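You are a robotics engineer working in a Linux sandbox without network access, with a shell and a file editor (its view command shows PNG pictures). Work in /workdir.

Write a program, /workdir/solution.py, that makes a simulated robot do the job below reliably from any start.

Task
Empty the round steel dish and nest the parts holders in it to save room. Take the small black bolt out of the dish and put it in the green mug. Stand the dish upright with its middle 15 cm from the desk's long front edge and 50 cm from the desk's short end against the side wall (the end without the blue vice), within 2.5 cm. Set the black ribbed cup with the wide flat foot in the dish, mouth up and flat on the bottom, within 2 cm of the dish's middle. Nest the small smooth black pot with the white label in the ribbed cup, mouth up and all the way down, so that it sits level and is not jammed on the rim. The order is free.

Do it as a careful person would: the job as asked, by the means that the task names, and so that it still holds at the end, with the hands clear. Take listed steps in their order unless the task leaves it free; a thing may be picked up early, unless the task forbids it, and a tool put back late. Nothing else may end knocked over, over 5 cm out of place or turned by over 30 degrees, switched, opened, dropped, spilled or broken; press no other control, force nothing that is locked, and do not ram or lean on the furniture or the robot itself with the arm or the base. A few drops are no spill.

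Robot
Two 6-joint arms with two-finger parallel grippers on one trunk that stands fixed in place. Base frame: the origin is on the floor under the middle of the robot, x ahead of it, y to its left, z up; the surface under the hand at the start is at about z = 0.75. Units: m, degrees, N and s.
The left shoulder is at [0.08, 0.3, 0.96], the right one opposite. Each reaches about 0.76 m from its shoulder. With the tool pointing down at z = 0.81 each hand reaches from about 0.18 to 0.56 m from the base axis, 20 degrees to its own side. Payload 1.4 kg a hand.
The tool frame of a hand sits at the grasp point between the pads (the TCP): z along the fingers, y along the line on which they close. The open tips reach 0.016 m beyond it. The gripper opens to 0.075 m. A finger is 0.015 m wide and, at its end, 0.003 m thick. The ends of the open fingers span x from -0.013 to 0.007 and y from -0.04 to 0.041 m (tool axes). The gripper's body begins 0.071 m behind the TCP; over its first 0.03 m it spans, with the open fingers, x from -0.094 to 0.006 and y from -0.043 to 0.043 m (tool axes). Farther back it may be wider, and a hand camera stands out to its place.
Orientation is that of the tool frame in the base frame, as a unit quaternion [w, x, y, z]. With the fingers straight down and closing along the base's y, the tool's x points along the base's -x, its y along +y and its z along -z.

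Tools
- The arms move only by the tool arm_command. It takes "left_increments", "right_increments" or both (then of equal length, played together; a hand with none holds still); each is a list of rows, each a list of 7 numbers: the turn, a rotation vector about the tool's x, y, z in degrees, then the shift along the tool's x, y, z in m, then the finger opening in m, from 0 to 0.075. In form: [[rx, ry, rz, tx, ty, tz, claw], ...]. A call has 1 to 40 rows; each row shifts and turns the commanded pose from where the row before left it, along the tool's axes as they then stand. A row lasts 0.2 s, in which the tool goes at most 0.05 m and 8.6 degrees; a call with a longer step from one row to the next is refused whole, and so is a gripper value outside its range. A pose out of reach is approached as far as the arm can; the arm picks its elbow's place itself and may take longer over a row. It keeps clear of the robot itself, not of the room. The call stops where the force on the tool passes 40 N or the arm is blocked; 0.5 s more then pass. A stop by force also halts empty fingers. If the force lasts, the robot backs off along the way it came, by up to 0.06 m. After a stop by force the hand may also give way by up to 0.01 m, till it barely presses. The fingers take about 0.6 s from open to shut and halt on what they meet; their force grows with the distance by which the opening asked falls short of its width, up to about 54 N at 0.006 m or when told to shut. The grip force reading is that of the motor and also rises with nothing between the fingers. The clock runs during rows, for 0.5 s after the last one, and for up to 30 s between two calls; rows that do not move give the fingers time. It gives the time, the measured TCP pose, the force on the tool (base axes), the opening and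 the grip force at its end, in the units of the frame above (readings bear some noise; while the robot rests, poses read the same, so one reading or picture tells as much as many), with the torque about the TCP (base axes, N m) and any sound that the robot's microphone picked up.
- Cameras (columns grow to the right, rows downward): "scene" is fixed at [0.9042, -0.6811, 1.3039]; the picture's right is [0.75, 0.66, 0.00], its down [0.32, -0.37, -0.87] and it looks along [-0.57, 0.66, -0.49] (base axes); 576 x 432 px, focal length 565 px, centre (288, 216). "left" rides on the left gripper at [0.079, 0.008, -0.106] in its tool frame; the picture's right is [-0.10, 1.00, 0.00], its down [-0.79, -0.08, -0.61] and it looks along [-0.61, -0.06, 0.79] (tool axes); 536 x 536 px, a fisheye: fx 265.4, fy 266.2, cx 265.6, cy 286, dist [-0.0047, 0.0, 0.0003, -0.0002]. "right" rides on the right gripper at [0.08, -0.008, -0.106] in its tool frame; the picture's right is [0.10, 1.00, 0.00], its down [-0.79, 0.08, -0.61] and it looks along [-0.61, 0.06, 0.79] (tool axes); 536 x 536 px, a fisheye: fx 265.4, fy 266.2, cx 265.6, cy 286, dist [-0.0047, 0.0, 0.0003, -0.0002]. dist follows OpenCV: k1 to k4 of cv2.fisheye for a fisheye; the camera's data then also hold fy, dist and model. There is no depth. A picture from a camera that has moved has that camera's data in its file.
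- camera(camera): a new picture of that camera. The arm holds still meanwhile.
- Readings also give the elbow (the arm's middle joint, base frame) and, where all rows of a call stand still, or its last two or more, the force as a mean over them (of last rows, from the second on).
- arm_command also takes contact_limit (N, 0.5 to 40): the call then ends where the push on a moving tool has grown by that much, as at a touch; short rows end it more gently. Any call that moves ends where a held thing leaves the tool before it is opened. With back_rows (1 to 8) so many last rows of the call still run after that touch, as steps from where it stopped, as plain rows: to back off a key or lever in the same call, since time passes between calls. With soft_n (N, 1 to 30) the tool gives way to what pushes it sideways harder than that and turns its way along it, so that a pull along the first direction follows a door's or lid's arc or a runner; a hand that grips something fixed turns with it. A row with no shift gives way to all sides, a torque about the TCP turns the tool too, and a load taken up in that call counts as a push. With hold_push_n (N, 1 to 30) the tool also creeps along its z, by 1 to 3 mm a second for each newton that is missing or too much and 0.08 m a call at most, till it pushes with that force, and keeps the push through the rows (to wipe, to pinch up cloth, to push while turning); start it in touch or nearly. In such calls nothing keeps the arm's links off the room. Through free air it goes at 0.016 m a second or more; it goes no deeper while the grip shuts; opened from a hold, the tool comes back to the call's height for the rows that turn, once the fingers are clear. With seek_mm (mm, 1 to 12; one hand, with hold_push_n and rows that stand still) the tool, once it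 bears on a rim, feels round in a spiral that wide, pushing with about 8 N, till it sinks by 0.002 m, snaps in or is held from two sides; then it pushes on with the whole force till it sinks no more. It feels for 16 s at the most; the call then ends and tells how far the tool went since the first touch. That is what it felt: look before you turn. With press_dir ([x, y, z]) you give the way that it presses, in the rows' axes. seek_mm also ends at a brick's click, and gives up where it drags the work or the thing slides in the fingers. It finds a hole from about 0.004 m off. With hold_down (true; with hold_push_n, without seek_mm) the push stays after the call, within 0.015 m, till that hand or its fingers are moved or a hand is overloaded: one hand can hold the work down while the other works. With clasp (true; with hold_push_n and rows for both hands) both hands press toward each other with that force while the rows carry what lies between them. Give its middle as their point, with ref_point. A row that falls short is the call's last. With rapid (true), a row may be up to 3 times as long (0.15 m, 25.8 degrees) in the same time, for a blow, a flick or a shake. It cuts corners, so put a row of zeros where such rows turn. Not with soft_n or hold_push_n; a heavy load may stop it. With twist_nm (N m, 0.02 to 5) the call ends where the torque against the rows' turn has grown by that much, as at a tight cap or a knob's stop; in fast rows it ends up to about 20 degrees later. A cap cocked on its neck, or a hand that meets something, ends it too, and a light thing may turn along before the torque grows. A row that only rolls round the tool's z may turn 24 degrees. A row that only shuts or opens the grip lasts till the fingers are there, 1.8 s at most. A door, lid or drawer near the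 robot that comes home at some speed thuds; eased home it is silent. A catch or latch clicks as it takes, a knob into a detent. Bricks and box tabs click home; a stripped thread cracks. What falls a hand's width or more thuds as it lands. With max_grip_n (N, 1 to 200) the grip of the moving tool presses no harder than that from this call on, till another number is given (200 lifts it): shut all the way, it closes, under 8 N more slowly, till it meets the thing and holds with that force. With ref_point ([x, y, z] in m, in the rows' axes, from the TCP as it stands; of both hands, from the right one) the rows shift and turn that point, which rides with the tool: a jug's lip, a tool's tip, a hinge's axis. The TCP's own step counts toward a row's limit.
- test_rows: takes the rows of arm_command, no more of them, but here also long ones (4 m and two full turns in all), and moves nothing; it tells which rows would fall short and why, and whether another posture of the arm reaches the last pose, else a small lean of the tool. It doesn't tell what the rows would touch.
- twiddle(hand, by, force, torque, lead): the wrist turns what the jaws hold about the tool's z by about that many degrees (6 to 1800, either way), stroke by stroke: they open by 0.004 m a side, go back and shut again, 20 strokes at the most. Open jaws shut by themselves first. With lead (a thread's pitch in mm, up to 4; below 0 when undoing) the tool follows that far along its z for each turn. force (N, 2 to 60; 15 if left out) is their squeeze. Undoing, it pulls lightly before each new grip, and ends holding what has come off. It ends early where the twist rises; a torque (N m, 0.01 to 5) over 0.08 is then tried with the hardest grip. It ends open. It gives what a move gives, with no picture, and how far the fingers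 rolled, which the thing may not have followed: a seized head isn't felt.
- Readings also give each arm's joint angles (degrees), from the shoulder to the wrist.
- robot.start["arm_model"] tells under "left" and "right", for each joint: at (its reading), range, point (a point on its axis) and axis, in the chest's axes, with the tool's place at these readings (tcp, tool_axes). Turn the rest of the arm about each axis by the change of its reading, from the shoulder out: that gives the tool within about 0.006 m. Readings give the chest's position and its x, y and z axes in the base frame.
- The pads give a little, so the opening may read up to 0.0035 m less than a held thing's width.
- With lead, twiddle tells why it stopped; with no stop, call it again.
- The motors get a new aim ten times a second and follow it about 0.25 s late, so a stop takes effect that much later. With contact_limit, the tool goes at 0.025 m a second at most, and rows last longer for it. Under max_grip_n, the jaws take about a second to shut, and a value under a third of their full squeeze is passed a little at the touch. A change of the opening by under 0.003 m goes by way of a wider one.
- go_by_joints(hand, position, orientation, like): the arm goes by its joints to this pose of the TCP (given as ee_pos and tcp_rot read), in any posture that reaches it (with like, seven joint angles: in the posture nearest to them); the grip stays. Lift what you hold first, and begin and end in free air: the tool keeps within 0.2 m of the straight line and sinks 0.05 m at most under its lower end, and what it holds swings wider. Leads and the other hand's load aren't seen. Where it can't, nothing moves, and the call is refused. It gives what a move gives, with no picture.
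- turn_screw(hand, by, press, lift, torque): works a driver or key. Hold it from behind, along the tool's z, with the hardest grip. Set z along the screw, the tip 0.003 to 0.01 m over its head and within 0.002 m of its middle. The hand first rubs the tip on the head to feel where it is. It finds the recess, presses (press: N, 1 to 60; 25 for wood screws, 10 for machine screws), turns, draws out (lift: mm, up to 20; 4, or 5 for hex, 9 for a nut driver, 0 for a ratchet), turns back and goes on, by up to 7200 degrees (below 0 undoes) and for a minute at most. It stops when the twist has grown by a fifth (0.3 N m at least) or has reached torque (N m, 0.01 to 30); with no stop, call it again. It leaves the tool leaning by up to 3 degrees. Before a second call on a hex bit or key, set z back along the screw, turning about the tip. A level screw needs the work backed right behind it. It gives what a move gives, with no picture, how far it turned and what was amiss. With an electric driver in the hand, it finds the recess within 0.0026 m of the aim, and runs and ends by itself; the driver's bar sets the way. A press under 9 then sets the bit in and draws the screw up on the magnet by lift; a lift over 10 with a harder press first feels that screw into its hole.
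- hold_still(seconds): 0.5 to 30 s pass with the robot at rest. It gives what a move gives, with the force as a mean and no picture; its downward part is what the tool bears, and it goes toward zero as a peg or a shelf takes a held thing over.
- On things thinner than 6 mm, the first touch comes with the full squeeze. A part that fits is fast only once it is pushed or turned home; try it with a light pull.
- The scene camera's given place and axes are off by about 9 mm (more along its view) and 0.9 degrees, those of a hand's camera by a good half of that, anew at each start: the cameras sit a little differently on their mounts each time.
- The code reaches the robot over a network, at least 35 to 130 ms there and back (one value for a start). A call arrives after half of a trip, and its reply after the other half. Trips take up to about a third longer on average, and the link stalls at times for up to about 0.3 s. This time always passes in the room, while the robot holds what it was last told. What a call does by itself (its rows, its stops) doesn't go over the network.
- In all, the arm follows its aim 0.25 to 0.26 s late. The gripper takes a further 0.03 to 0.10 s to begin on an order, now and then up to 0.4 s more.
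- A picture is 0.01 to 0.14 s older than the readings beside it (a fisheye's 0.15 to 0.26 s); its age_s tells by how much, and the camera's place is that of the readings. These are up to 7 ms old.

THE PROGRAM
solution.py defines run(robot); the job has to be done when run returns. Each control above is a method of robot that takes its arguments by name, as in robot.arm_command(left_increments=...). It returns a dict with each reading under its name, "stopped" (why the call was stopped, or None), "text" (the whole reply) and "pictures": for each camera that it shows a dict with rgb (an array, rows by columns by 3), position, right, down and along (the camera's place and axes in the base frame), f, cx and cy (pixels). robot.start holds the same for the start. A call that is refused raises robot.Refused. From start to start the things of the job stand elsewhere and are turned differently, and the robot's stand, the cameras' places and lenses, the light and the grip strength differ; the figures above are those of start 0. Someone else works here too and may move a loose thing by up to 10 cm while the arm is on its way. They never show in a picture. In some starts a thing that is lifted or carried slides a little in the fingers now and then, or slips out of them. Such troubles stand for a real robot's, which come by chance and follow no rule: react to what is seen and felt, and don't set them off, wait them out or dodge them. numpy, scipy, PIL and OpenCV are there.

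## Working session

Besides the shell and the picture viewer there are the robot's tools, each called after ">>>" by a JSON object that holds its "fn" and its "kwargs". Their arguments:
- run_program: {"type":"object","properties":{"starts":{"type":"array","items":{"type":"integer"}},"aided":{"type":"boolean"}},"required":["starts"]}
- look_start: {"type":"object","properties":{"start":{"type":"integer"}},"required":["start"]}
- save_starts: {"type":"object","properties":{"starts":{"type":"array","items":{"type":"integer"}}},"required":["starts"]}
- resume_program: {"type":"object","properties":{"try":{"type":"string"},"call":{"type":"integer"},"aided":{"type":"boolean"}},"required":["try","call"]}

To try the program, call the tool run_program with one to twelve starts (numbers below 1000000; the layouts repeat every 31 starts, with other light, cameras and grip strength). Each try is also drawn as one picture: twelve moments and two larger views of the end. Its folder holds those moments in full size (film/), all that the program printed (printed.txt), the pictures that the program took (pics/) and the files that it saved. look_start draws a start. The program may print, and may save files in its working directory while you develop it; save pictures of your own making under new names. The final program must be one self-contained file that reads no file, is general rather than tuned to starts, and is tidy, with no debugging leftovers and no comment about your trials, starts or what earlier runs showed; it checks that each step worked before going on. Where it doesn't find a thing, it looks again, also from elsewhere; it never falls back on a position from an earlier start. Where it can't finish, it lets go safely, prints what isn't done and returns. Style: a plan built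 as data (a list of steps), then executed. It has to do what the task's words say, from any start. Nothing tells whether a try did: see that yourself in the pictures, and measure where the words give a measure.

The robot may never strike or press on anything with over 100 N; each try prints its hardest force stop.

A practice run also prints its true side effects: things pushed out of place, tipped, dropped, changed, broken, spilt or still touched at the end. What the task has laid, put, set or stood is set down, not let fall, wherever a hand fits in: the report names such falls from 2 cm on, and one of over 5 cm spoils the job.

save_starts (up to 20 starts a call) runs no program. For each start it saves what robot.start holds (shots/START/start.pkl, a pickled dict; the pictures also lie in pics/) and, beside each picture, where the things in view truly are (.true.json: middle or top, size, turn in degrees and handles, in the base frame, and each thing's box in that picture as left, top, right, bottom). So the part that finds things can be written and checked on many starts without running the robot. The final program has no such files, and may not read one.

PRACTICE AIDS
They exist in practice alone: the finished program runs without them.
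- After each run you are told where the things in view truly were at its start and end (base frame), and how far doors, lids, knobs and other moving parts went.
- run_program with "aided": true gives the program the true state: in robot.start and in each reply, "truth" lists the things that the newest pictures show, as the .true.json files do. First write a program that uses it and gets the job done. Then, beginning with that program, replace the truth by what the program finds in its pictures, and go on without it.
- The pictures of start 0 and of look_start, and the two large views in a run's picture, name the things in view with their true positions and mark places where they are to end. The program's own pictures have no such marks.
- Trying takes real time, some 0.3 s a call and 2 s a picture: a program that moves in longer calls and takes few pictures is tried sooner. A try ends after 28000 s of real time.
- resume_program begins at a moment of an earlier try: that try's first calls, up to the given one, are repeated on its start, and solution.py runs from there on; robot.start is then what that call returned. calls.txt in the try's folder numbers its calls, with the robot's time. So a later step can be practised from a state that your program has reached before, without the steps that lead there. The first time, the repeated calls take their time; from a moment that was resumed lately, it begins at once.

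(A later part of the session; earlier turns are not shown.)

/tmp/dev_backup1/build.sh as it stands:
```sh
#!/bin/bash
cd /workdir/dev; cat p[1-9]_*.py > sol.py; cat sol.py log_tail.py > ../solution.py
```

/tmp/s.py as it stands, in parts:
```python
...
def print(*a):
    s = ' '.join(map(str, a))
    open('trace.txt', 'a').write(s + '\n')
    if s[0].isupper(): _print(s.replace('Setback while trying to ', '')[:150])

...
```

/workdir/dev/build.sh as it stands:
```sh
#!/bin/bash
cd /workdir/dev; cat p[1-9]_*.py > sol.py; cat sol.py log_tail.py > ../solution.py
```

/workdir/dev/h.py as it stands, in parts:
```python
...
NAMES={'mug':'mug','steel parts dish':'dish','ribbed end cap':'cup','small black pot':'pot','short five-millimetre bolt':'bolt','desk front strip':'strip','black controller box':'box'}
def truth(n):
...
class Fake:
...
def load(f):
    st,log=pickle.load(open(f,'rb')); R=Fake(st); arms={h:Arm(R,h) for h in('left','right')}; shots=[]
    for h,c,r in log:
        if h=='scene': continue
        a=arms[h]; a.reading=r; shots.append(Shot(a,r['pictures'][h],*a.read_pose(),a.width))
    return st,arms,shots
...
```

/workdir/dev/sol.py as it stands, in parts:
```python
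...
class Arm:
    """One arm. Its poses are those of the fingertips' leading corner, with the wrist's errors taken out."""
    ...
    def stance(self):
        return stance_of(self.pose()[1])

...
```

>>> {"fn": "resume_program", "kwargs": {"try": "037_start66", "call": 183, "aided": true}}

```text
start 66: the program ran to its end; ended at 468 s after 145 calls; force stops 0; side effects: none; picture: runs/039_start66/film.png
truly, at the start (base frame, m): short five-millimetre bolt middle [0.261, -0.39, 0.767], turned -135.0 degrees; mug middle [0.038, -0.511, 0.797], turned 95.0 degrees; steel parts dish middle [0.269, -0.382, 0.771], turned -135.0 degrees; ribbed end cap middle [0.651, -0.089, 0.762], turned 102.0 degrees; small black pot middle [0.535, -0.028, 0.767], turned 178.0 degrees; vented controller lid middle [0.415, -0.517, 0.784], turned -106.0 degrees; black controller box middle [0.422, -0.52, 0.766], turned -114.0 degrees; medium eight-millimetre bolt middle [0.587, -0.273, 0.755], turned -125.0 degrees; long six-millimetre bolt middle [0.607, -0.448, 0.754], turned 65.0 degrees
truly, at the end (base frame, m): mug middle [0.038, -0.512, 0.797], turned 96.0 degrees; steel parts dish middle [0.41, -0.256, 0.771], turned -102.0 degrees; ribbed end cap middle [0.415, -0.253, 0.776], turned 69.0 degrees; small black pot middle [0.415, -0.253, 0.785], turned 146.0 degrees; vented controller lid middle [0.415, -0.517, 0.784], turned -106.0 degrees; black controller box middle [0.422, -0.52, 0.766], turned -114.0 degrees; medium eight-millimetre bolt middle [0.587, -0.273, 0.755], turned -125.0 degrees; long six-millimetre bolt middle [0.607, -0.448, 0.754], turned 65.0 degrees; short six-millimetre bolt middle [0.63, -0.486, 0.754], turned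 15.0 degrees
truly, parts that move: controller power button slides from 0 (shut) to 2 (open) mm: -0 at the start, -0 to -0 on the way, -0 at the end
All done.
```

```bash
cd /workdir && bash dev/build.sh; python3 - <<'E'
import sys; sys.path.insert(0,'dev')
from h import *
C=pickle.load(open('runs/039_start66/calls.pkl','rb')); st,_=pickle.load(open('runs/037_start66/log.pkl','rb')); a=Arm(Fake(st),'right'); prev=''
for i,(n,k,r) in enumerate(C[:100]):
    w='/'.join(r['where'].split('/')[-3:])
    if n=='arm_command' and r['side']=='right' and (C[i+1][2]['where']!=r['where']):
        a.reading=r; a.wrist_error=r['cal'][0]; T={NAMES.get(t['name']):t for t in r['truth'] if 'centre' in t}
        print(i,w[-28:].ljust(28),a.tip*1000,a.stance.round(),'w%.0f'%(a.width*1000),'Fz%d'%r['right_wrist_force'][2],(np.array(T['cup']['centre'])*1000,T['cup']['tilt']) if 'cup' in T else '')
E
```

```text
0 take/approach/travel         [652.3 -86.9 860.3] [50. 51. -1.] w75 Fz-1 (array([651., -89., 762.]), 0)
1 approach/travel/settle       [652.7 -88.1 845.8] [50. 50. -0.] w75 Fz1 (array([651., -89., 762.]), 0)
9 take/approach/creep          [655.3 -97.5 793.9] [50. 50.  0.] w75 Fz0 (array([651., -89., 762.]), 0)
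14 approach/sight/creep         [655.5 -97.5 832. ] [50. 49. -0.] w75 Fz-2 (array([651., -89., 762.]), 0)
26 play/take/creep              [654.4 -96.8 758.5] [50. 50. -0.] w75 Fz1 (array([651., -89., 762.]), 0)
27 play/take/grip               [656.7 -95.  758.8] [50. 51. -1.] w57 Fz1 (array([653., -89., 762.]), 1)
31 take/lift/creep              [657.5 -94.4 775.9] [50. 50. -0.] w57 Fz-3 (array([653., -90., 778.]), 0)
34 aim_into/approach/travel     [ 413.7 -256.3  823.4] [40. 50. -0.] w57 Fz0 (array([ 410., -256.,  826.]), 1)
46 set_down/touch_down/creep    [ 410.6 -254.7  772.8] [41. 49. -0.] w57 Fz-4 (array([ 408., -256.,  776.]), 0)
47 set_down/release/grip        [ 410.6 -254.7  772.7] [40. 49. -0.] w75 Fz-3 (array([ 407., -256.,  776.]), 0)
53 set_down/release/creep       [ 410.  -254.6  833.3] [41. 49. -1.] w75 Fz-4 (array([ 407., -256.,  776.]), 0)
56 take/approach/travel         [532.9 -31.2 869.5] [30. 31. -0.] w75 Fz-2 (array([ 407., -256.,  776.]), 0)
57 approach/travel/settle       [530.6 -30.7 865.8] [30. 30. -0.] w75 Fz0 (array([ 407., -256.,  776.]), 0)
65 take/approach/creep          [535.4 -34.7 808.3] [30. 30. -0.] w75 Fz2 (array([ 407., -256.,  776.]), 0)
71 play/take/creep              [535.7 -36.6 770. ] [30. 30. -0.] w75 Fz2 (array([ 407., -256.,  776.]), 0)
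72 play/take/grip               [535.9 -36.6 770. ] [30. 30. -0.] w54 Fz1 (array([ 407., -256.,  776.]), 0)
76 take/lift/creep              [536.  -36.1 789.8] [30. 30. -0.] w54 Fz-1 (array([ 407., -256.,  776.]), 0)
79 aim_into/approach/travel     [ 411.1 -253.7  842.6] [10. 30. -0.] w54 Fz0 (array([ 407., -256.,  776.]), 0)
93 set_down/nest/creep          [ 411.4 -258.5  803.3] [10. 31. -2.] w54 Fz3 (array([ 410., -257.,  778.]), 4)
94 set_down/nest/rock           [ 406.7 -258.9  796.7] [11. 30. -2.] w54 Fz0 (array([ 408., -257.,  776.]), 0)
99 set_down/nest/creep          [ 411.5 -257.8  791.8] [10. 31. -1.] w54 Fz0 (array([ 413., -257.,  776.]), 0)
```

View /workdir/runs/039_start66/film.png

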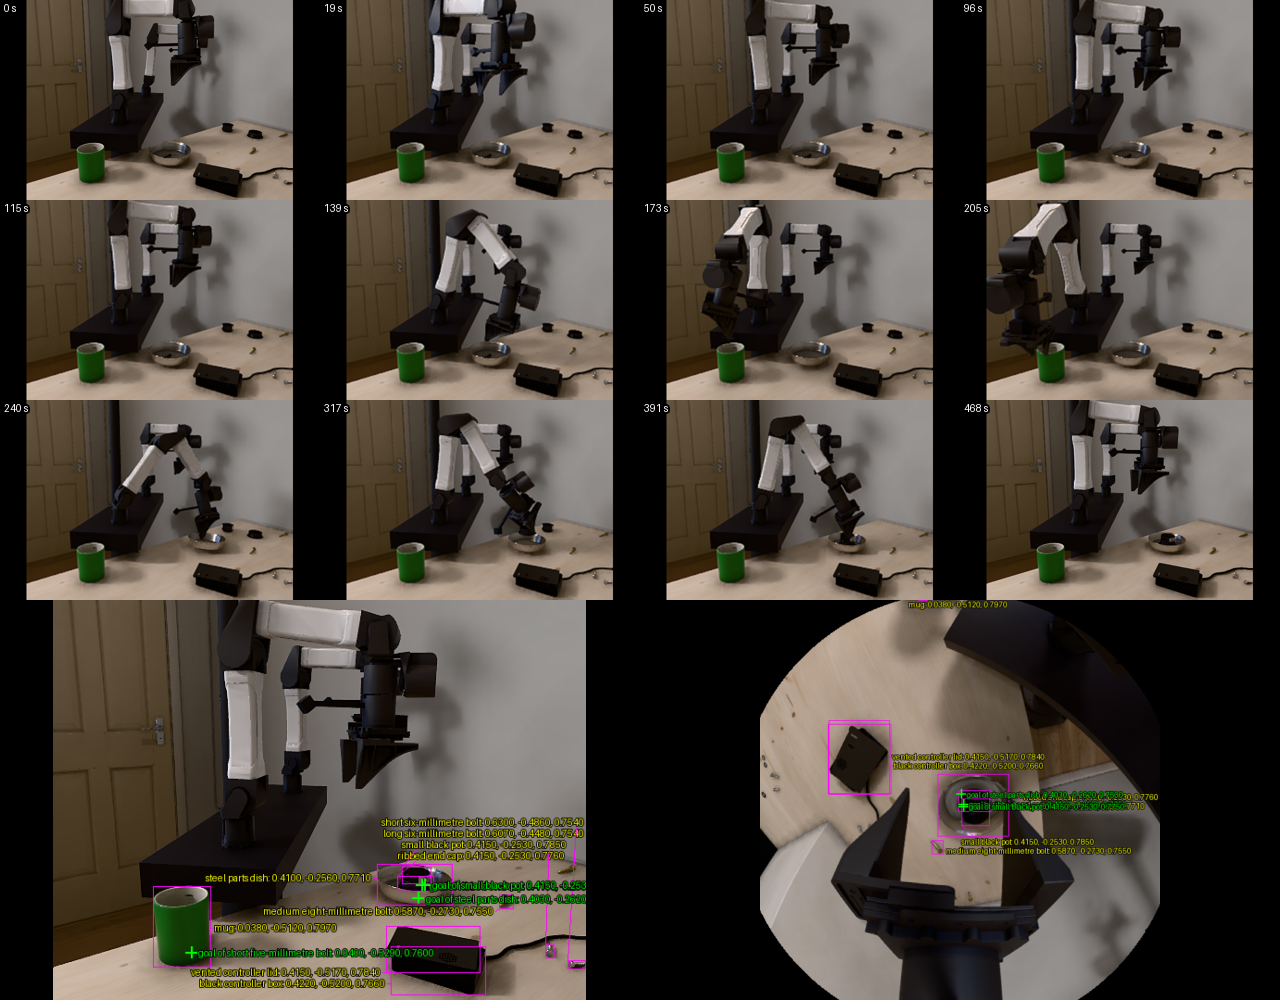

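```bash
cd /workdir && bash dev/build.sh && cp dev/sol.py solution.py && cp dev/sol.py dev/good_040.py && md5sum solution.py
cat > dev/judge.py <<'E'
# judge pasted end truths: n dishx dishy cupx cupy cupz potz
from h import *
for line in sys.stdin:
    n,dx,dy,cx,cy,cz,px,py,pz=map(float,line.split()); G=truth(int(n))['goal']
    print(int(n),'dish %.0f cup %.0f pot %.0f dz %.0f'%(1000*np.hypot(dx-G[0],dy-G[1]),1000*np.hypot(cx-dx,cy-dy),1000*np.hypot(cx-px,cy-py),1000*(pz-cz)))
E
ls runs/037_start66
```

```text
a22c2c89c1e1c95037b58431a02a5ff5  solution.py
calls.pkl
calls.txt
film
film.png
log.pkl
pics
printed.txt
solution.py
trace.txt
```

>>> {"fn": "run_program", "kwargs": {"starts": [68,69,70,71,72,73,74,75,76,77,78,79]}}

```text
start 68: the program ran to its end; ended at 328 s after 273 calls; force stops 0; side effects: none; picture: runs/040_start68/film.png
truly, at the start (base frame, m): short five-millimetre bolt middle [0.46, -0.141, 0.767], turned -90.0 degrees; mug middle [0.505, -0.314, 0.797], turned -20.0 degrees; steel parts dish middle [0.46, -0.13, 0.771], turned -90.0 degrees; desk front strip top [0.445, -0.6, 0.75], turned -90.0 degrees; ribbed end cap middle [0.378, 0.26, 0.762], turned 174.0 degrees; small black pot middle [0.498, 0.237, 0.767], turned 117.0 degrees; medium eight-millimetre bolt middle [0.608, 0.173, 0.755], turned -80.0 degrees; long eight-millimetre bolt middle [0.601, 0.463, 0.755], turned -100.0 degrees; vented controller lid middle [0.659, -0.122, 0.784], turned -61.0 degrees; short eight-millimetre bolt middle [0.666, 0.449, 0.755], turned -60.0 degrees; black controller box middle [0.666, -0.119, 0.766], turned -69.0 degrees; cross screwdriver middle [0.615, -0.55, 0.765], turned -82.0 degrees; chalk stub middle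 [0.719, 0.488, 0.755], turned -66.0 degrees; chalk stick middle [0.751, 0.478, 0.755], turned -80.0 degrees; black controller box cord middle [0.767, 0.128, 0.764]; blackboard eraser middle [0.815, 0.41, 0.764], turned -84.0 degrees
truly, at the end (base frame, m): mug middle [0.503, -0.315, 0.797], turned -23.0 degrees; steel parts dish middle [0.473, 0.05, 0.771], turned -69.0 degrees; desk front strip top [0.445, -0.6, 0.75], turned -90.0 degrees; ribbed end cap middle [0.473, 0.05, 0.776], turned 149.0 degrees; small black pot middle [0.473, 0.05, 0.785], turned 98.0 degrees; long eight-millimetre bolt middle [0.601, 0.463, 0.755], turned -100.0 degrees; medium eight-millimetre bolt middle [0.608, 0.173, 0.755], turned -80.0 degrees
truly, parts that move: controller power button slides from 0 (shut) to 2 (open) mm: -0 at the start, -0 to -0 on the way, -0 at the end
Setback while trying to set the ribbed cup in the dish: the cup is not where it was
All done.

start 69: the program ran to its end; ended at 310 s after 264 calls; force stops 0; side effects: none; picture: runs/040_start69/film.png
truly, at the start (base frame, m): short five-millimetre bolt middle [0.51, -0.091, 0.767], turned -90.0 degrees; mug middle [0.558, -0.238, 0.797], turned -20.0 degrees; steel parts dish middle [0.51, -0.08, 0.771], turned -90.0 degrees; desk front strip top [0.495, -0.55, 0.75], turned -90.0 degrees; ribbed end cap middle [0.447, 0.382, 0.762], turned 117.0 degrees; small black pot middle [0.407, 0.252, 0.767], turned 98.0 degrees; cross screwdriver middle [0.665, -0.5, 0.765], turned -82.0 degrees; vented controller lid middle [0.709, -0.072, 0.784], turned -61.0 degrees; black controller box middle [0.716, -0.069, 0.766], turned -69.0 degrees; yellow bolt middle [0.665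, -0.64, 0.768], turned -78.0 degrees; yellow nut middle [0.665, -0.64, 0.764], turned -78.0 degrees
truly, at the end (base frame, m): mug middle [0.557, -0.238, 0.797], turned -19.0 degrees; steel parts dish middle [0.518, 0.105, 0.771], turned -70.0 degrees; desk front strip top [0.495, -0.55, 0.75], turned -90.0 degrees; ribbed end cap middle [0.516, 0.105, 0.776], turned 78.0 degrees; small black pot middle [0.516, 0.105, 0.785], turned 78.0 degrees
truly, parts that move: controller power button slides from 0 (shut) to 2 (open) mm: -0 at the start, -0 to -0 on the way, -0 at the end
All done.

start 70: the program ran to its end; ended at 326 s after 281 calls; force stops 0; side effects: none; picture: runs/040_start70/film.png
truly, at the start (base frame, m): short five-millimetre bolt middle [0.46, -0.091, 0.767], turned -90.0 degrees; mug middle [0.529, -0.273, 0.797], turned -141.0 degrees; steel parts dish middle [0.46, -0.08, 0.771], turned -90.0 degrees; desk front strip top [0.445, -0.55, 0.75], turned -90.0 degrees; ribbed end cap middle [0.403, 0.249, 0.762], turned 113.0 degrees; small black pot middle [0.366, 0.35, 0.767], turned -58.0 degrees; cross screwdriver middle [0.615, -0.5, 0.765], turned -82.0 degrees; vented controller lid middle [0.659, -0.072, 0.784], turned -61.0 degrees; black controller box middle [0.666, -0.069, 0.766], turned -69.0 degrees; yellow bolt middle [0.615, -0.64, 0.768], turned -78.0 degrees; yellow nut middle [0.615, -0.64, 0.764], turned -78.0 degrees
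truly, at the end (base frame, m): mug middle [0.529, -0.273, 0.797], turned -141.0 degrees; steel parts dish middle [0.476, 0.101, 0.771], turned -75.0 degrees; desk front strip top [0.445, -0.55, 0.75], turned -90.0 degrees; ribbed end cap middle [0.473, 0.099, 0.776], turned 101.0 degrees; small black pot middle [0.473, 0.099, 0.785], turned -104.0 degrees; medium eight-millimetre bolt middle [0.608, 0.223, 0.755], turned -80.0 degrees; cross screwdriver middle [0.615, -0.5, 0.765], turned -82.0 degrees; long eight-millimetre bolt middle [0.601, 0.513, 0.755], turned -100.0 degrees
truly, parts that move: controller power button slides from 0 (shut) to 2 (open) mm: -0 at the start, -0 to -0 on the way, -0 at the end
Setback while trying to set the ribbed cup in the dish: the cup is not where it was
All done.

start 71: the program ran to its end; ended at 379 s after 291 calls; force stops 0; side effects: none; picture: runs/040_start71/film.png
truly, at the start (base frame, m): short five-millimetre bolt middle [0.46, -0.091, 0.767], turned -90.0 degrees; mug middle [0.48, -0.323, 0.797], turned -61.0 degrees; steel parts dish middle [0.46, -0.08, 0.771], turned -90.0 degrees; desk front strip top [0.445, -0.55, 0.75], turned -90.0 degrees; ribbed end cap middle [0.441, 0.354, 0.762], turned 137.0 degrees; small black pot middle [0.354, 0.254, 0.767], turned -93.0 degrees; medium eight-millimetre bolt middle [0.608, 0.223, 0.755], turned -80.0 degrees; cross screwdriver middle [0.615, -0.5, 0.765], turned -82.0 degrees; long eight-millimetre bolt middle [0.601, 0.513, 0.755], turned -100.0 degrees; short eight-millimetre bolt middle [0.666, 0.499, 0.755], turned -60.0 degrees; vented controller lid middle [0.659, -0.072, 0.784], turned -61.0 degrees; controller power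 button middle [0.628, -0.04, 0.768], slid to -0.0 (shut 0.0, open 0.002); black controller box middle [0.666, -0.069, 0.766], turned -69.0 degrees; black controller box cord middle [0.767, 0.178, 0.764]; long six-millimetre bolt middle [0.745, 0.113, 0.754], turned 110.0 degrees; chalk stub middle [0.719, 0.538, 0.755], turned -66.0 degrees
truly, at the end (base frame, m): mug middle [0.48, -0.323, 0.797], turned -61.0 degrees; steel parts dish middle [0.475, 0.102, 0.771], turned -70.0 degrees; desk front strip top [0.445, -0.55, 0.75], turned -90.0 degrees; ribbed end cap middle [0.478, 0.105, 0.776], turned 106.0 degrees; small black pot middle [0.478, 0.105, 0.785], turned -100.0 degrees; medium eight-millimetre bolt middle [0.608, 0.223, 0.755], turned -80.0 degrees; cross screwdriver middle [0.615, -0.5, 0.765], turned -82.0 degrees; long eight-millimetre bolt middle [0.601, 0.513, 0.755], turned -100.0 degrees
truly, parts that move: controller power button slides from 0 (shut) to 2 (open) mm: -0 at the start, -0 to -0 on the way, -0 at the end
All done.

start 72: the program ran to its end; ended at 317 s after 258 calls; force stops 0; side effects: none; picture: runs/040_start72/film.png
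truly, at the start (base frame, m): short five-millimetre bolt middle [0.261, -0.46, 0.767], turned -135.0 degrees; mug middle [0.099, -0.53, 0.797], turned -49.0 degrees; steel parts dish middle [0.269, -0.453, 0.771], turned -135.0 degrees; ribbed end cap middle [0.584, -0.223, 0.762], turned 114.0 degrees; small black pot middle [0.486, -0.135, 0.767], turned -71.0 degrees; vented controller lid middle [0.415, -0.588, 0.784], turned -106.0 degrees; black controller box middle [0.422, -0.59, 0.766], turned -114.0 degrees; cross screwdriver middle [0.081, -0.859, 0.765], turned -127.0 degrees; medium spanner middle [0.113, -0.99, 0.754], turned -73.0 degrees; long six-millimetre bolt middle [0.607, -0.518, 0.754], turned 65.0 degrees
truly, at the end (base frame, m): mug middle [0.099, -0.53, 0.797], turned -49.0 degrees; steel parts dish middle [0.409, -0.331, 0.771], turned -104.0 degrees; ribbed end cap middle [0.403, -0.328, 0.776], turned 102.0 degrees; small black pot middle [0.403, -0.328, 0.785], turned -104.0 degrees; vented controller lid middle [0.415, -0.588, 0.784], turned -106.0 degrees; black controller box middle [0.422, -0.59, 0.766], turned -114.0 degrees; medium eight-millimetre bolt middle [0.587, -0.343, 0.755], turned -125.0 degrees; long six-millimetre bolt middle [0.607, -0.518, 0.754], turned 65.0 degrees
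truly, parts that move: controller power button slides from 0 (shut) to 2 (open) mm: -0 at the start, -0 to -0 on the way, -0 at the end
All done.

start 73: the program ran to its end; ended at 329 s after 264 calls; force stops 0; side effects: none; picture: runs/040_start73/film.png
truly, at the start (base frame, m): short five-millimetre bolt middle [0.46, -0.091, 0.767], turned -90.0 degrees; mug middle [0.462, -0.327, 0.797], turned -1.0 degrees; steel parts dish middle [0.46, -0.08, 0.771], turned -90.0 degrees; desk front strip top [0.445, -0.55, 0.75], turned -90.0 degrees; ribbed end cap middle [0.509, 0.362, 0.762], turned -89.0 degrees; small black pot middle [0.398, 0.278, 0.767], turned 32.0 degrees; cross screwdriver middle [0.615, -0.5, 0.765], turned -82.0 degrees; vented controller lid middle [0.659, -0.072, 0.784], turned -61.0 degrees; black controller box middle [0.666, -0.069, 0.766], turned -69.0 degrees; yellow bolt middle [0.615, -0.64, 0.768], turned -78.0 degrees; yellow nut middle [0.615, -0.64, 0.764], turned -78.0 degrees; medium eight-millimetre bolt middle [0.608, 0.223, 0.755], turned -80.0 degrees
truly, at the end (base frame, m): mug middle [0.462, -0.327, 0.797], turned -1.0 degrees; steel parts dish middle [0.471, 0.099, 0.771], turned -74.0 degrees; desk front strip top [0.445, -0.55, 0.75], turned -90.0 degrees; ribbed end cap middle [0.472, 0.103, 0.776], turned -117.0 degrees; small black pot middle [0.472, 0.103, 0.785], turned 12.0 degrees; medium eight-millimetre bolt middle [0.608, 0.223, 0.755], turned -80.0 degrees; cross screwdriver middle [0.615, -0.5, 0.765], turned -82.0 degrees; long eight-millimetre bolt middle [0.601, 0.513, 0.755], turned -100.0 degrees
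truly, parts that move: controller power button slides from 0 (shut) to 2 (open) mm: -0 at the start, -0 to -0 on the way, -0 at the end
All done.

start 74: the program ran to its end; ended at 315 s after 266 calls; force stops 0; side effects: none; picture: runs/040_start74/film.png
truly, at the start (base frame, m): short five-millimetre bolt middle [0.51, -0.091, 0.767], turned -90.0 degrees; mug middle [0.542, -0.41, 0.797], turned -129.0 degrees; steel parts dish middle [0.51, -0.08, 0.771], turned -90.0 degrees; desk front strip top [0.495, -0.55, 0.75], turned -90.0 degrees; ribbed end cap middle [0.5, 0.225, 0.762], turned 6.0 degrees; small black pot middle [0.451, 0.322, 0.767], turned -148.0 degrees; medium eight-millimetre bolt middle [0.658, 0.223, 0.755], turned -80.0 degrees; cross screwdriver middle [0.665, -0.5, 0.765], turned -82.0 degrees; long eight-millimetre bolt middle [0.651, 0.513, 0.755], turned -100.0 degrees; short eight-millimetre bolt middle [0.716, 0.499, 0.755], turned -60.0 degrees; vented controller lid middle [0.709, -0.072, 0.784], turned -61.0 degrees; black controller box middle [0.716, -0.069, 0.766], turned -69.0 degrees; yellow bolt middle [0.665, -0.64, 0.768], turned -78.0 degrees; yellow nut middle [0.665, -0.64, 0.764], turned -78.0 degrees
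truly, at the end (base frame, m): mug middle [0.542, -0.41, 0.797], turned -129.0 degrees; steel parts dish middle [0.523, 0.1, 0.771], turned -75.0 degrees; desk front strip top [0.495, -0.55, 0.75], turned -90.0 degrees; ribbed end cap middle [0.524, 0.104, 0.776], turned 24.0 degrees; small black pot middle [0.524, 0.104, 0.785], turned 179.0 degrees
truly, parts that move: controller power button slides from 0 (shut) to 2 (open) mm: -0 at the start, -0 to -0 on the way, -0 at the end
All done.

start 75: the program ran to its end; ended at 341 s after 282 calls; force stops 0; side effects: none; picture: runs/040_start75/film.png
truly, at the start (base frame, m): short five-millimetre bolt middle [0.51, -0.091, 0.767], turned -90.0 degrees; mug middle [0.457, -0.239, 0.797], turned -78.0 degrees; steel parts dish middle [0.51, -0.08, 0.771], turned -90.0 degrees; desk front strip top [0.495, -0.55, 0.75], turned -90.0 degrees; ribbed end cap middle [0.557, 0.397, 0.762], turned 68.0 degrees; small black pot middle [0.449, 0.271, 0.767], turned -156.0 degrees; medium eight-millimetre bolt middle [0.658, 0.223, 0.755], turned -80.0 degrees; cross screwdriver middle [0.665, -0.5, 0.765], turned -82.0 degrees; long eight-millimetre bolt middle [0.651, 0.513, 0.755], turned -100.0 degrees; vented controller lid middle [0.709, -0.072, 0.784], turned -61.0 degrees; short eight-millimetre bolt middle [0.716, 0.499, 0.755], turned -60.0 degrees; black controller box middle [0.716, -0.069, 0.766], turned -69.0 degrees; yellow bolt middle [0.665, -0.64, 0.768], turned -78.0 degrees; yellow nut middle [0.665, -0.64, 0.764], turned -78.0 degrees
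truly, at the end (base frame, m): mug middle [0.457, -0.239, 0.797], turned -78.0 degrees; steel parts dish middle [0.521, 0.097, 0.771], turned -73.0 degrees; desk front strip top [0.495, -0.55, 0.75], turned -90.0 degrees; ribbed end cap middle [0.521, 0.094, 0.776], turned 29.0 degrees; small black pot middle [0.521, 0.093, 0.785], turned -177.0 degrees
truly, parts that move: controller power button slides from 0 (shut) to 2 (open) mm: -0 at the start, -0 to -0 on the way, -0 at the end
Setback while trying to set the ribbed cup in the dish: the cup is not where it was
All done.

start 76: the program ran to its end; ended at 387 s after 291 calls; force stops 0; side effects: none; picture: runs/040_start76/film.png
truly, at the start (base frame, m): short five-millimetre bolt middle [0.51, -0.091, 0.767], turned -90.0 degrees; mug middle [0.502, -0.409, 0.797], turned -62.0 degrees; steel parts dish middle [0.51, -0.08, 0.771], turned -90.0 degrees; desk front strip top [0.495, -0.55, 0.75], turned -90.0 degrees; ribbed end cap middle [0.498, 0.394, 0.762], turned 46.0 degrees; small black pot middle [0.397, 0.266, 0.767], turned 0.0 degrees; medium eight-millimetre bolt middle [0.658, 0.223, 0.755], turned -80.0 degrees; cross screwdriver middle [0.665, -0.5, 0.765], turned -82.0 degrees; long eight-millimetre bolt middle [0.651, 0.513, 0.755], turned -100.0 degrees; short eight-millimetre bolt middle [0.716, 0.499, 0.755], turned -60.0 degrees; vented controller lid middle [0.709, -0.072, 0.784], turned -61.0 degrees; black controller box middle [0.716, -0.069, 0.766], turned -69.0 degrees; yellow bolt middle [0.665, -0.64, 0.768], turned -78.0 degrees; yellow nut middle [0.665, -0.64, 0.764], turned -78.0 degrees
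truly, at the end (base frame, m): mug middle [0.502, -0.409, 0.797], turned -62.0 degrees; steel parts dish middle [0.518, 0.103, 0.771], turned -68.0 degrees; desk front strip top [0.495, -0.55, 0.75], turned -90.0 degrees; ribbed end cap middle [0.522, 0.104, 0.776], turned 19.0 degrees; small black pot middle [0.522, 0.104, 0.785], turned -32.0 degrees
truly, parts that move: controller power button slides from 0 (shut) to 2 (open) mm: -0 at the start, -0 to -0 on the way, -0 at the end
All done.

start 77: the program ran to its end; ended at 340 s after 284 calls; force stops 0; side effects: none; picture: runs/040_start77/film.png
truly, at the start (base frame, m): short five-millimetre bolt middle [0.56, -0.141, 0.767], turned -90.0 degrees; mug middle [0.486, -0.286, 0.797], turned -177.0 degrees; steel parts dish middle [0.56, -0.13, 0.771], turned -90.0 degrees; desk front strip top [0.545, -0.6, 0.75], turned -90.0 degrees; ribbed end cap middle [0.57, 0.341, 0.762], turned 116.0 degrees; small black pot middle [0.554, 0.191, 0.767], turned -61.0 degrees; vented controller lid middle [0.759, -0.122, 0.784], turned -61.0 degrees; cross screwdriver middle [0.715, -0.55, 0.765], turned -82.0 degrees; black controller box middle [0.766, -0.119, 0.766], turned -69.0 degrees
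truly, at the end (base frame, m): mug middle [0.486, -0.286, 0.797], turned -177.0 degrees; steel parts dish middle [0.572, 0.045, 0.771], turned -69.0 degrees; desk front strip top [0.545, -0.6, 0.75], turned -90.0 degrees; ribbed end cap middle [0.578, 0.044, 0.776], turned 84.0 degrees; small black pot middle [0.578, 0.044, 0.785], turned -71.0 degrees
truly, parts that move: controller power button slides from 0 (shut) to 2 (open) mm: -0 at the start, -0 to -0 on the way, -0 at the end
Setback while trying to set the ribbed cup in the dish: the cup is not where it was
All done.

start 78: the program ran to its end; ended at 325 s after 270 calls; force stops 0; side effects: none; picture: runs/040_start78/film.png
truly, at the start (base frame, m): short five-millimetre bolt middle [0.51, -0.091, 0.767], turned -90.0 degrees; mug middle [0.523, -0.277, 0.797], turned 33.0 degrees; steel parts dish middle [0.51, -0.08, 0.771], turned -90.0 degrees; desk front strip top [0.495, -0.55, 0.75], turned -90.0 degrees; ribbed end cap middle [0.586, 0.383, 0.762], turned 5.0 degrees; small black pot middle [0.546, 0.27, 0.767], turned 146.0 degrees; cross screwdriver middle [0.665, -0.5, 0.765], turned -82.0 degrees; vented controller lid middle [0.709, -0.072, 0.784], turned -61.0 degrees; black controller box middle [0.716, -0.069, 0.766], turned -69.0 degrees; yellow bolt middle [0.665, -0.64, 0.768], turned -78.0 degrees; yellow nut middle [0.665, -0.64, 0.764], turned -78.0 degrees
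truly, at the end (base frame, m): mug middle [0.523, -0.277, 0.797], turned 33.0 degrees; steel parts dish middle [0.518, 0.098, 0.771], turned -69.0 degrees; desk front strip top [0.495, -0.55, 0.75], turned -90.0 degrees; ribbed end cap middle [0.521, 0.096, 0.776], turned -29.0 degrees; small black pot middle [0.521, 0.096, 0.785], turned 125.0 degrees
truly, parts that move: controller power button slides from 0 (shut) to 2 (open) mm: -0 at the start, -0 to -0 on the way, -0 at the end
All done.

start 79: the program ran to its end; ended at 375 s after 316 calls; force stops 0; side effects: none; picture: runs/040_start79/film.png
truly, at the start (base frame, m): short five-millimetre bolt middle [0.46, -0.041, 0.767], turned -90.0 degrees; mug middle [0.438, -0.275, 0.797], turned -68.0 degrees; steel parts dish middle [0.46, -0.03, 0.771], turned -90.0 degrees; desk front strip top [0.445, -0.5, 0.75], turned -90.0 degrees; ribbed end cap middle [0.554, 0.367, 0.762], turned 69.0 degrees; small black pot middle [0.421, 0.398, 0.767], turned 94.0 degrees; cross screwdriver middle [0.615, -0.45, 0.765], turned -82.0 degrees; yellow bolt middle [0.615, -0.59, 0.768], turned -78.0 degrees; yellow nut middle [0.615, -0.59, 0.764], turned -78.0 degrees; vented controller lid middle [0.659, -0.022, 0.784], turned -61.0 degrees; black controller box middle [0.666, -0.019, 0.766], turned -69.0 degrees; medium spanner middle [0.73, -0.52, 0.754], turned -28.0 degrees; big silver bolt middle [0.65, -0.65, 0.771], turned -78.0 degrees; big silver nut middle [0.65, -0.65, 0.765], turned -78.0 degrees; medium eight-millimetre bolt middle [0.608, 0.273, 0.755], turned -80.0 degrees
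truly, at the end (base frame, m): mug middle [0.438, -0.275, 0.797], turned -67.0 degrees; steel parts dish middle [0.474, 0.142, 0.771], turned -59.0 degrees; desk front strip top [0.445, -0.5, 0.75], turned -90.0 degrees; ribbed end cap middle [0.471, 0.141, 0.776], turned 30.0 degrees; small black pot middle [0.471, 0.141, 0.785], turned 56.0 degrees; medium eight-millimetre bolt middle [0.608, 0.273, 0.755], turned -80.0 degrees; cross screwdriver middle [0.615, -0.45, 0.765], turned -82.0 degrees
truly, parts that move: controller power button slides from 0 (shut) to 2 (open) mm: -0 at the start, -0 to -0 on the way, -0 at the end
All done.
```

```bash
cd /workdir && md5sum solution.py dev/sol.py dev/good_040.py && wc -l solution.py && ls runs | tail -15 && ls runs/040_start79
```

```text
a22c2c89c1e1c95037b58431a02a5ff5  solution.py
a22c2c89c1e1c95037b58431a02a5ff5  dev/sol.py
a22c2c89c1e1c95037b58431a02a5ff5  dev/good_040.py
1479 solution.py
037_start66
038_start4
039_start66
040_start68
040_start69
040_start70
040_start71
040_start72
040_start73
040_start74
040_start75
040_start76
040_start77
040_start78
040_start79
calls.txt
film
film.png
pics
printed.txt
solution.py
```

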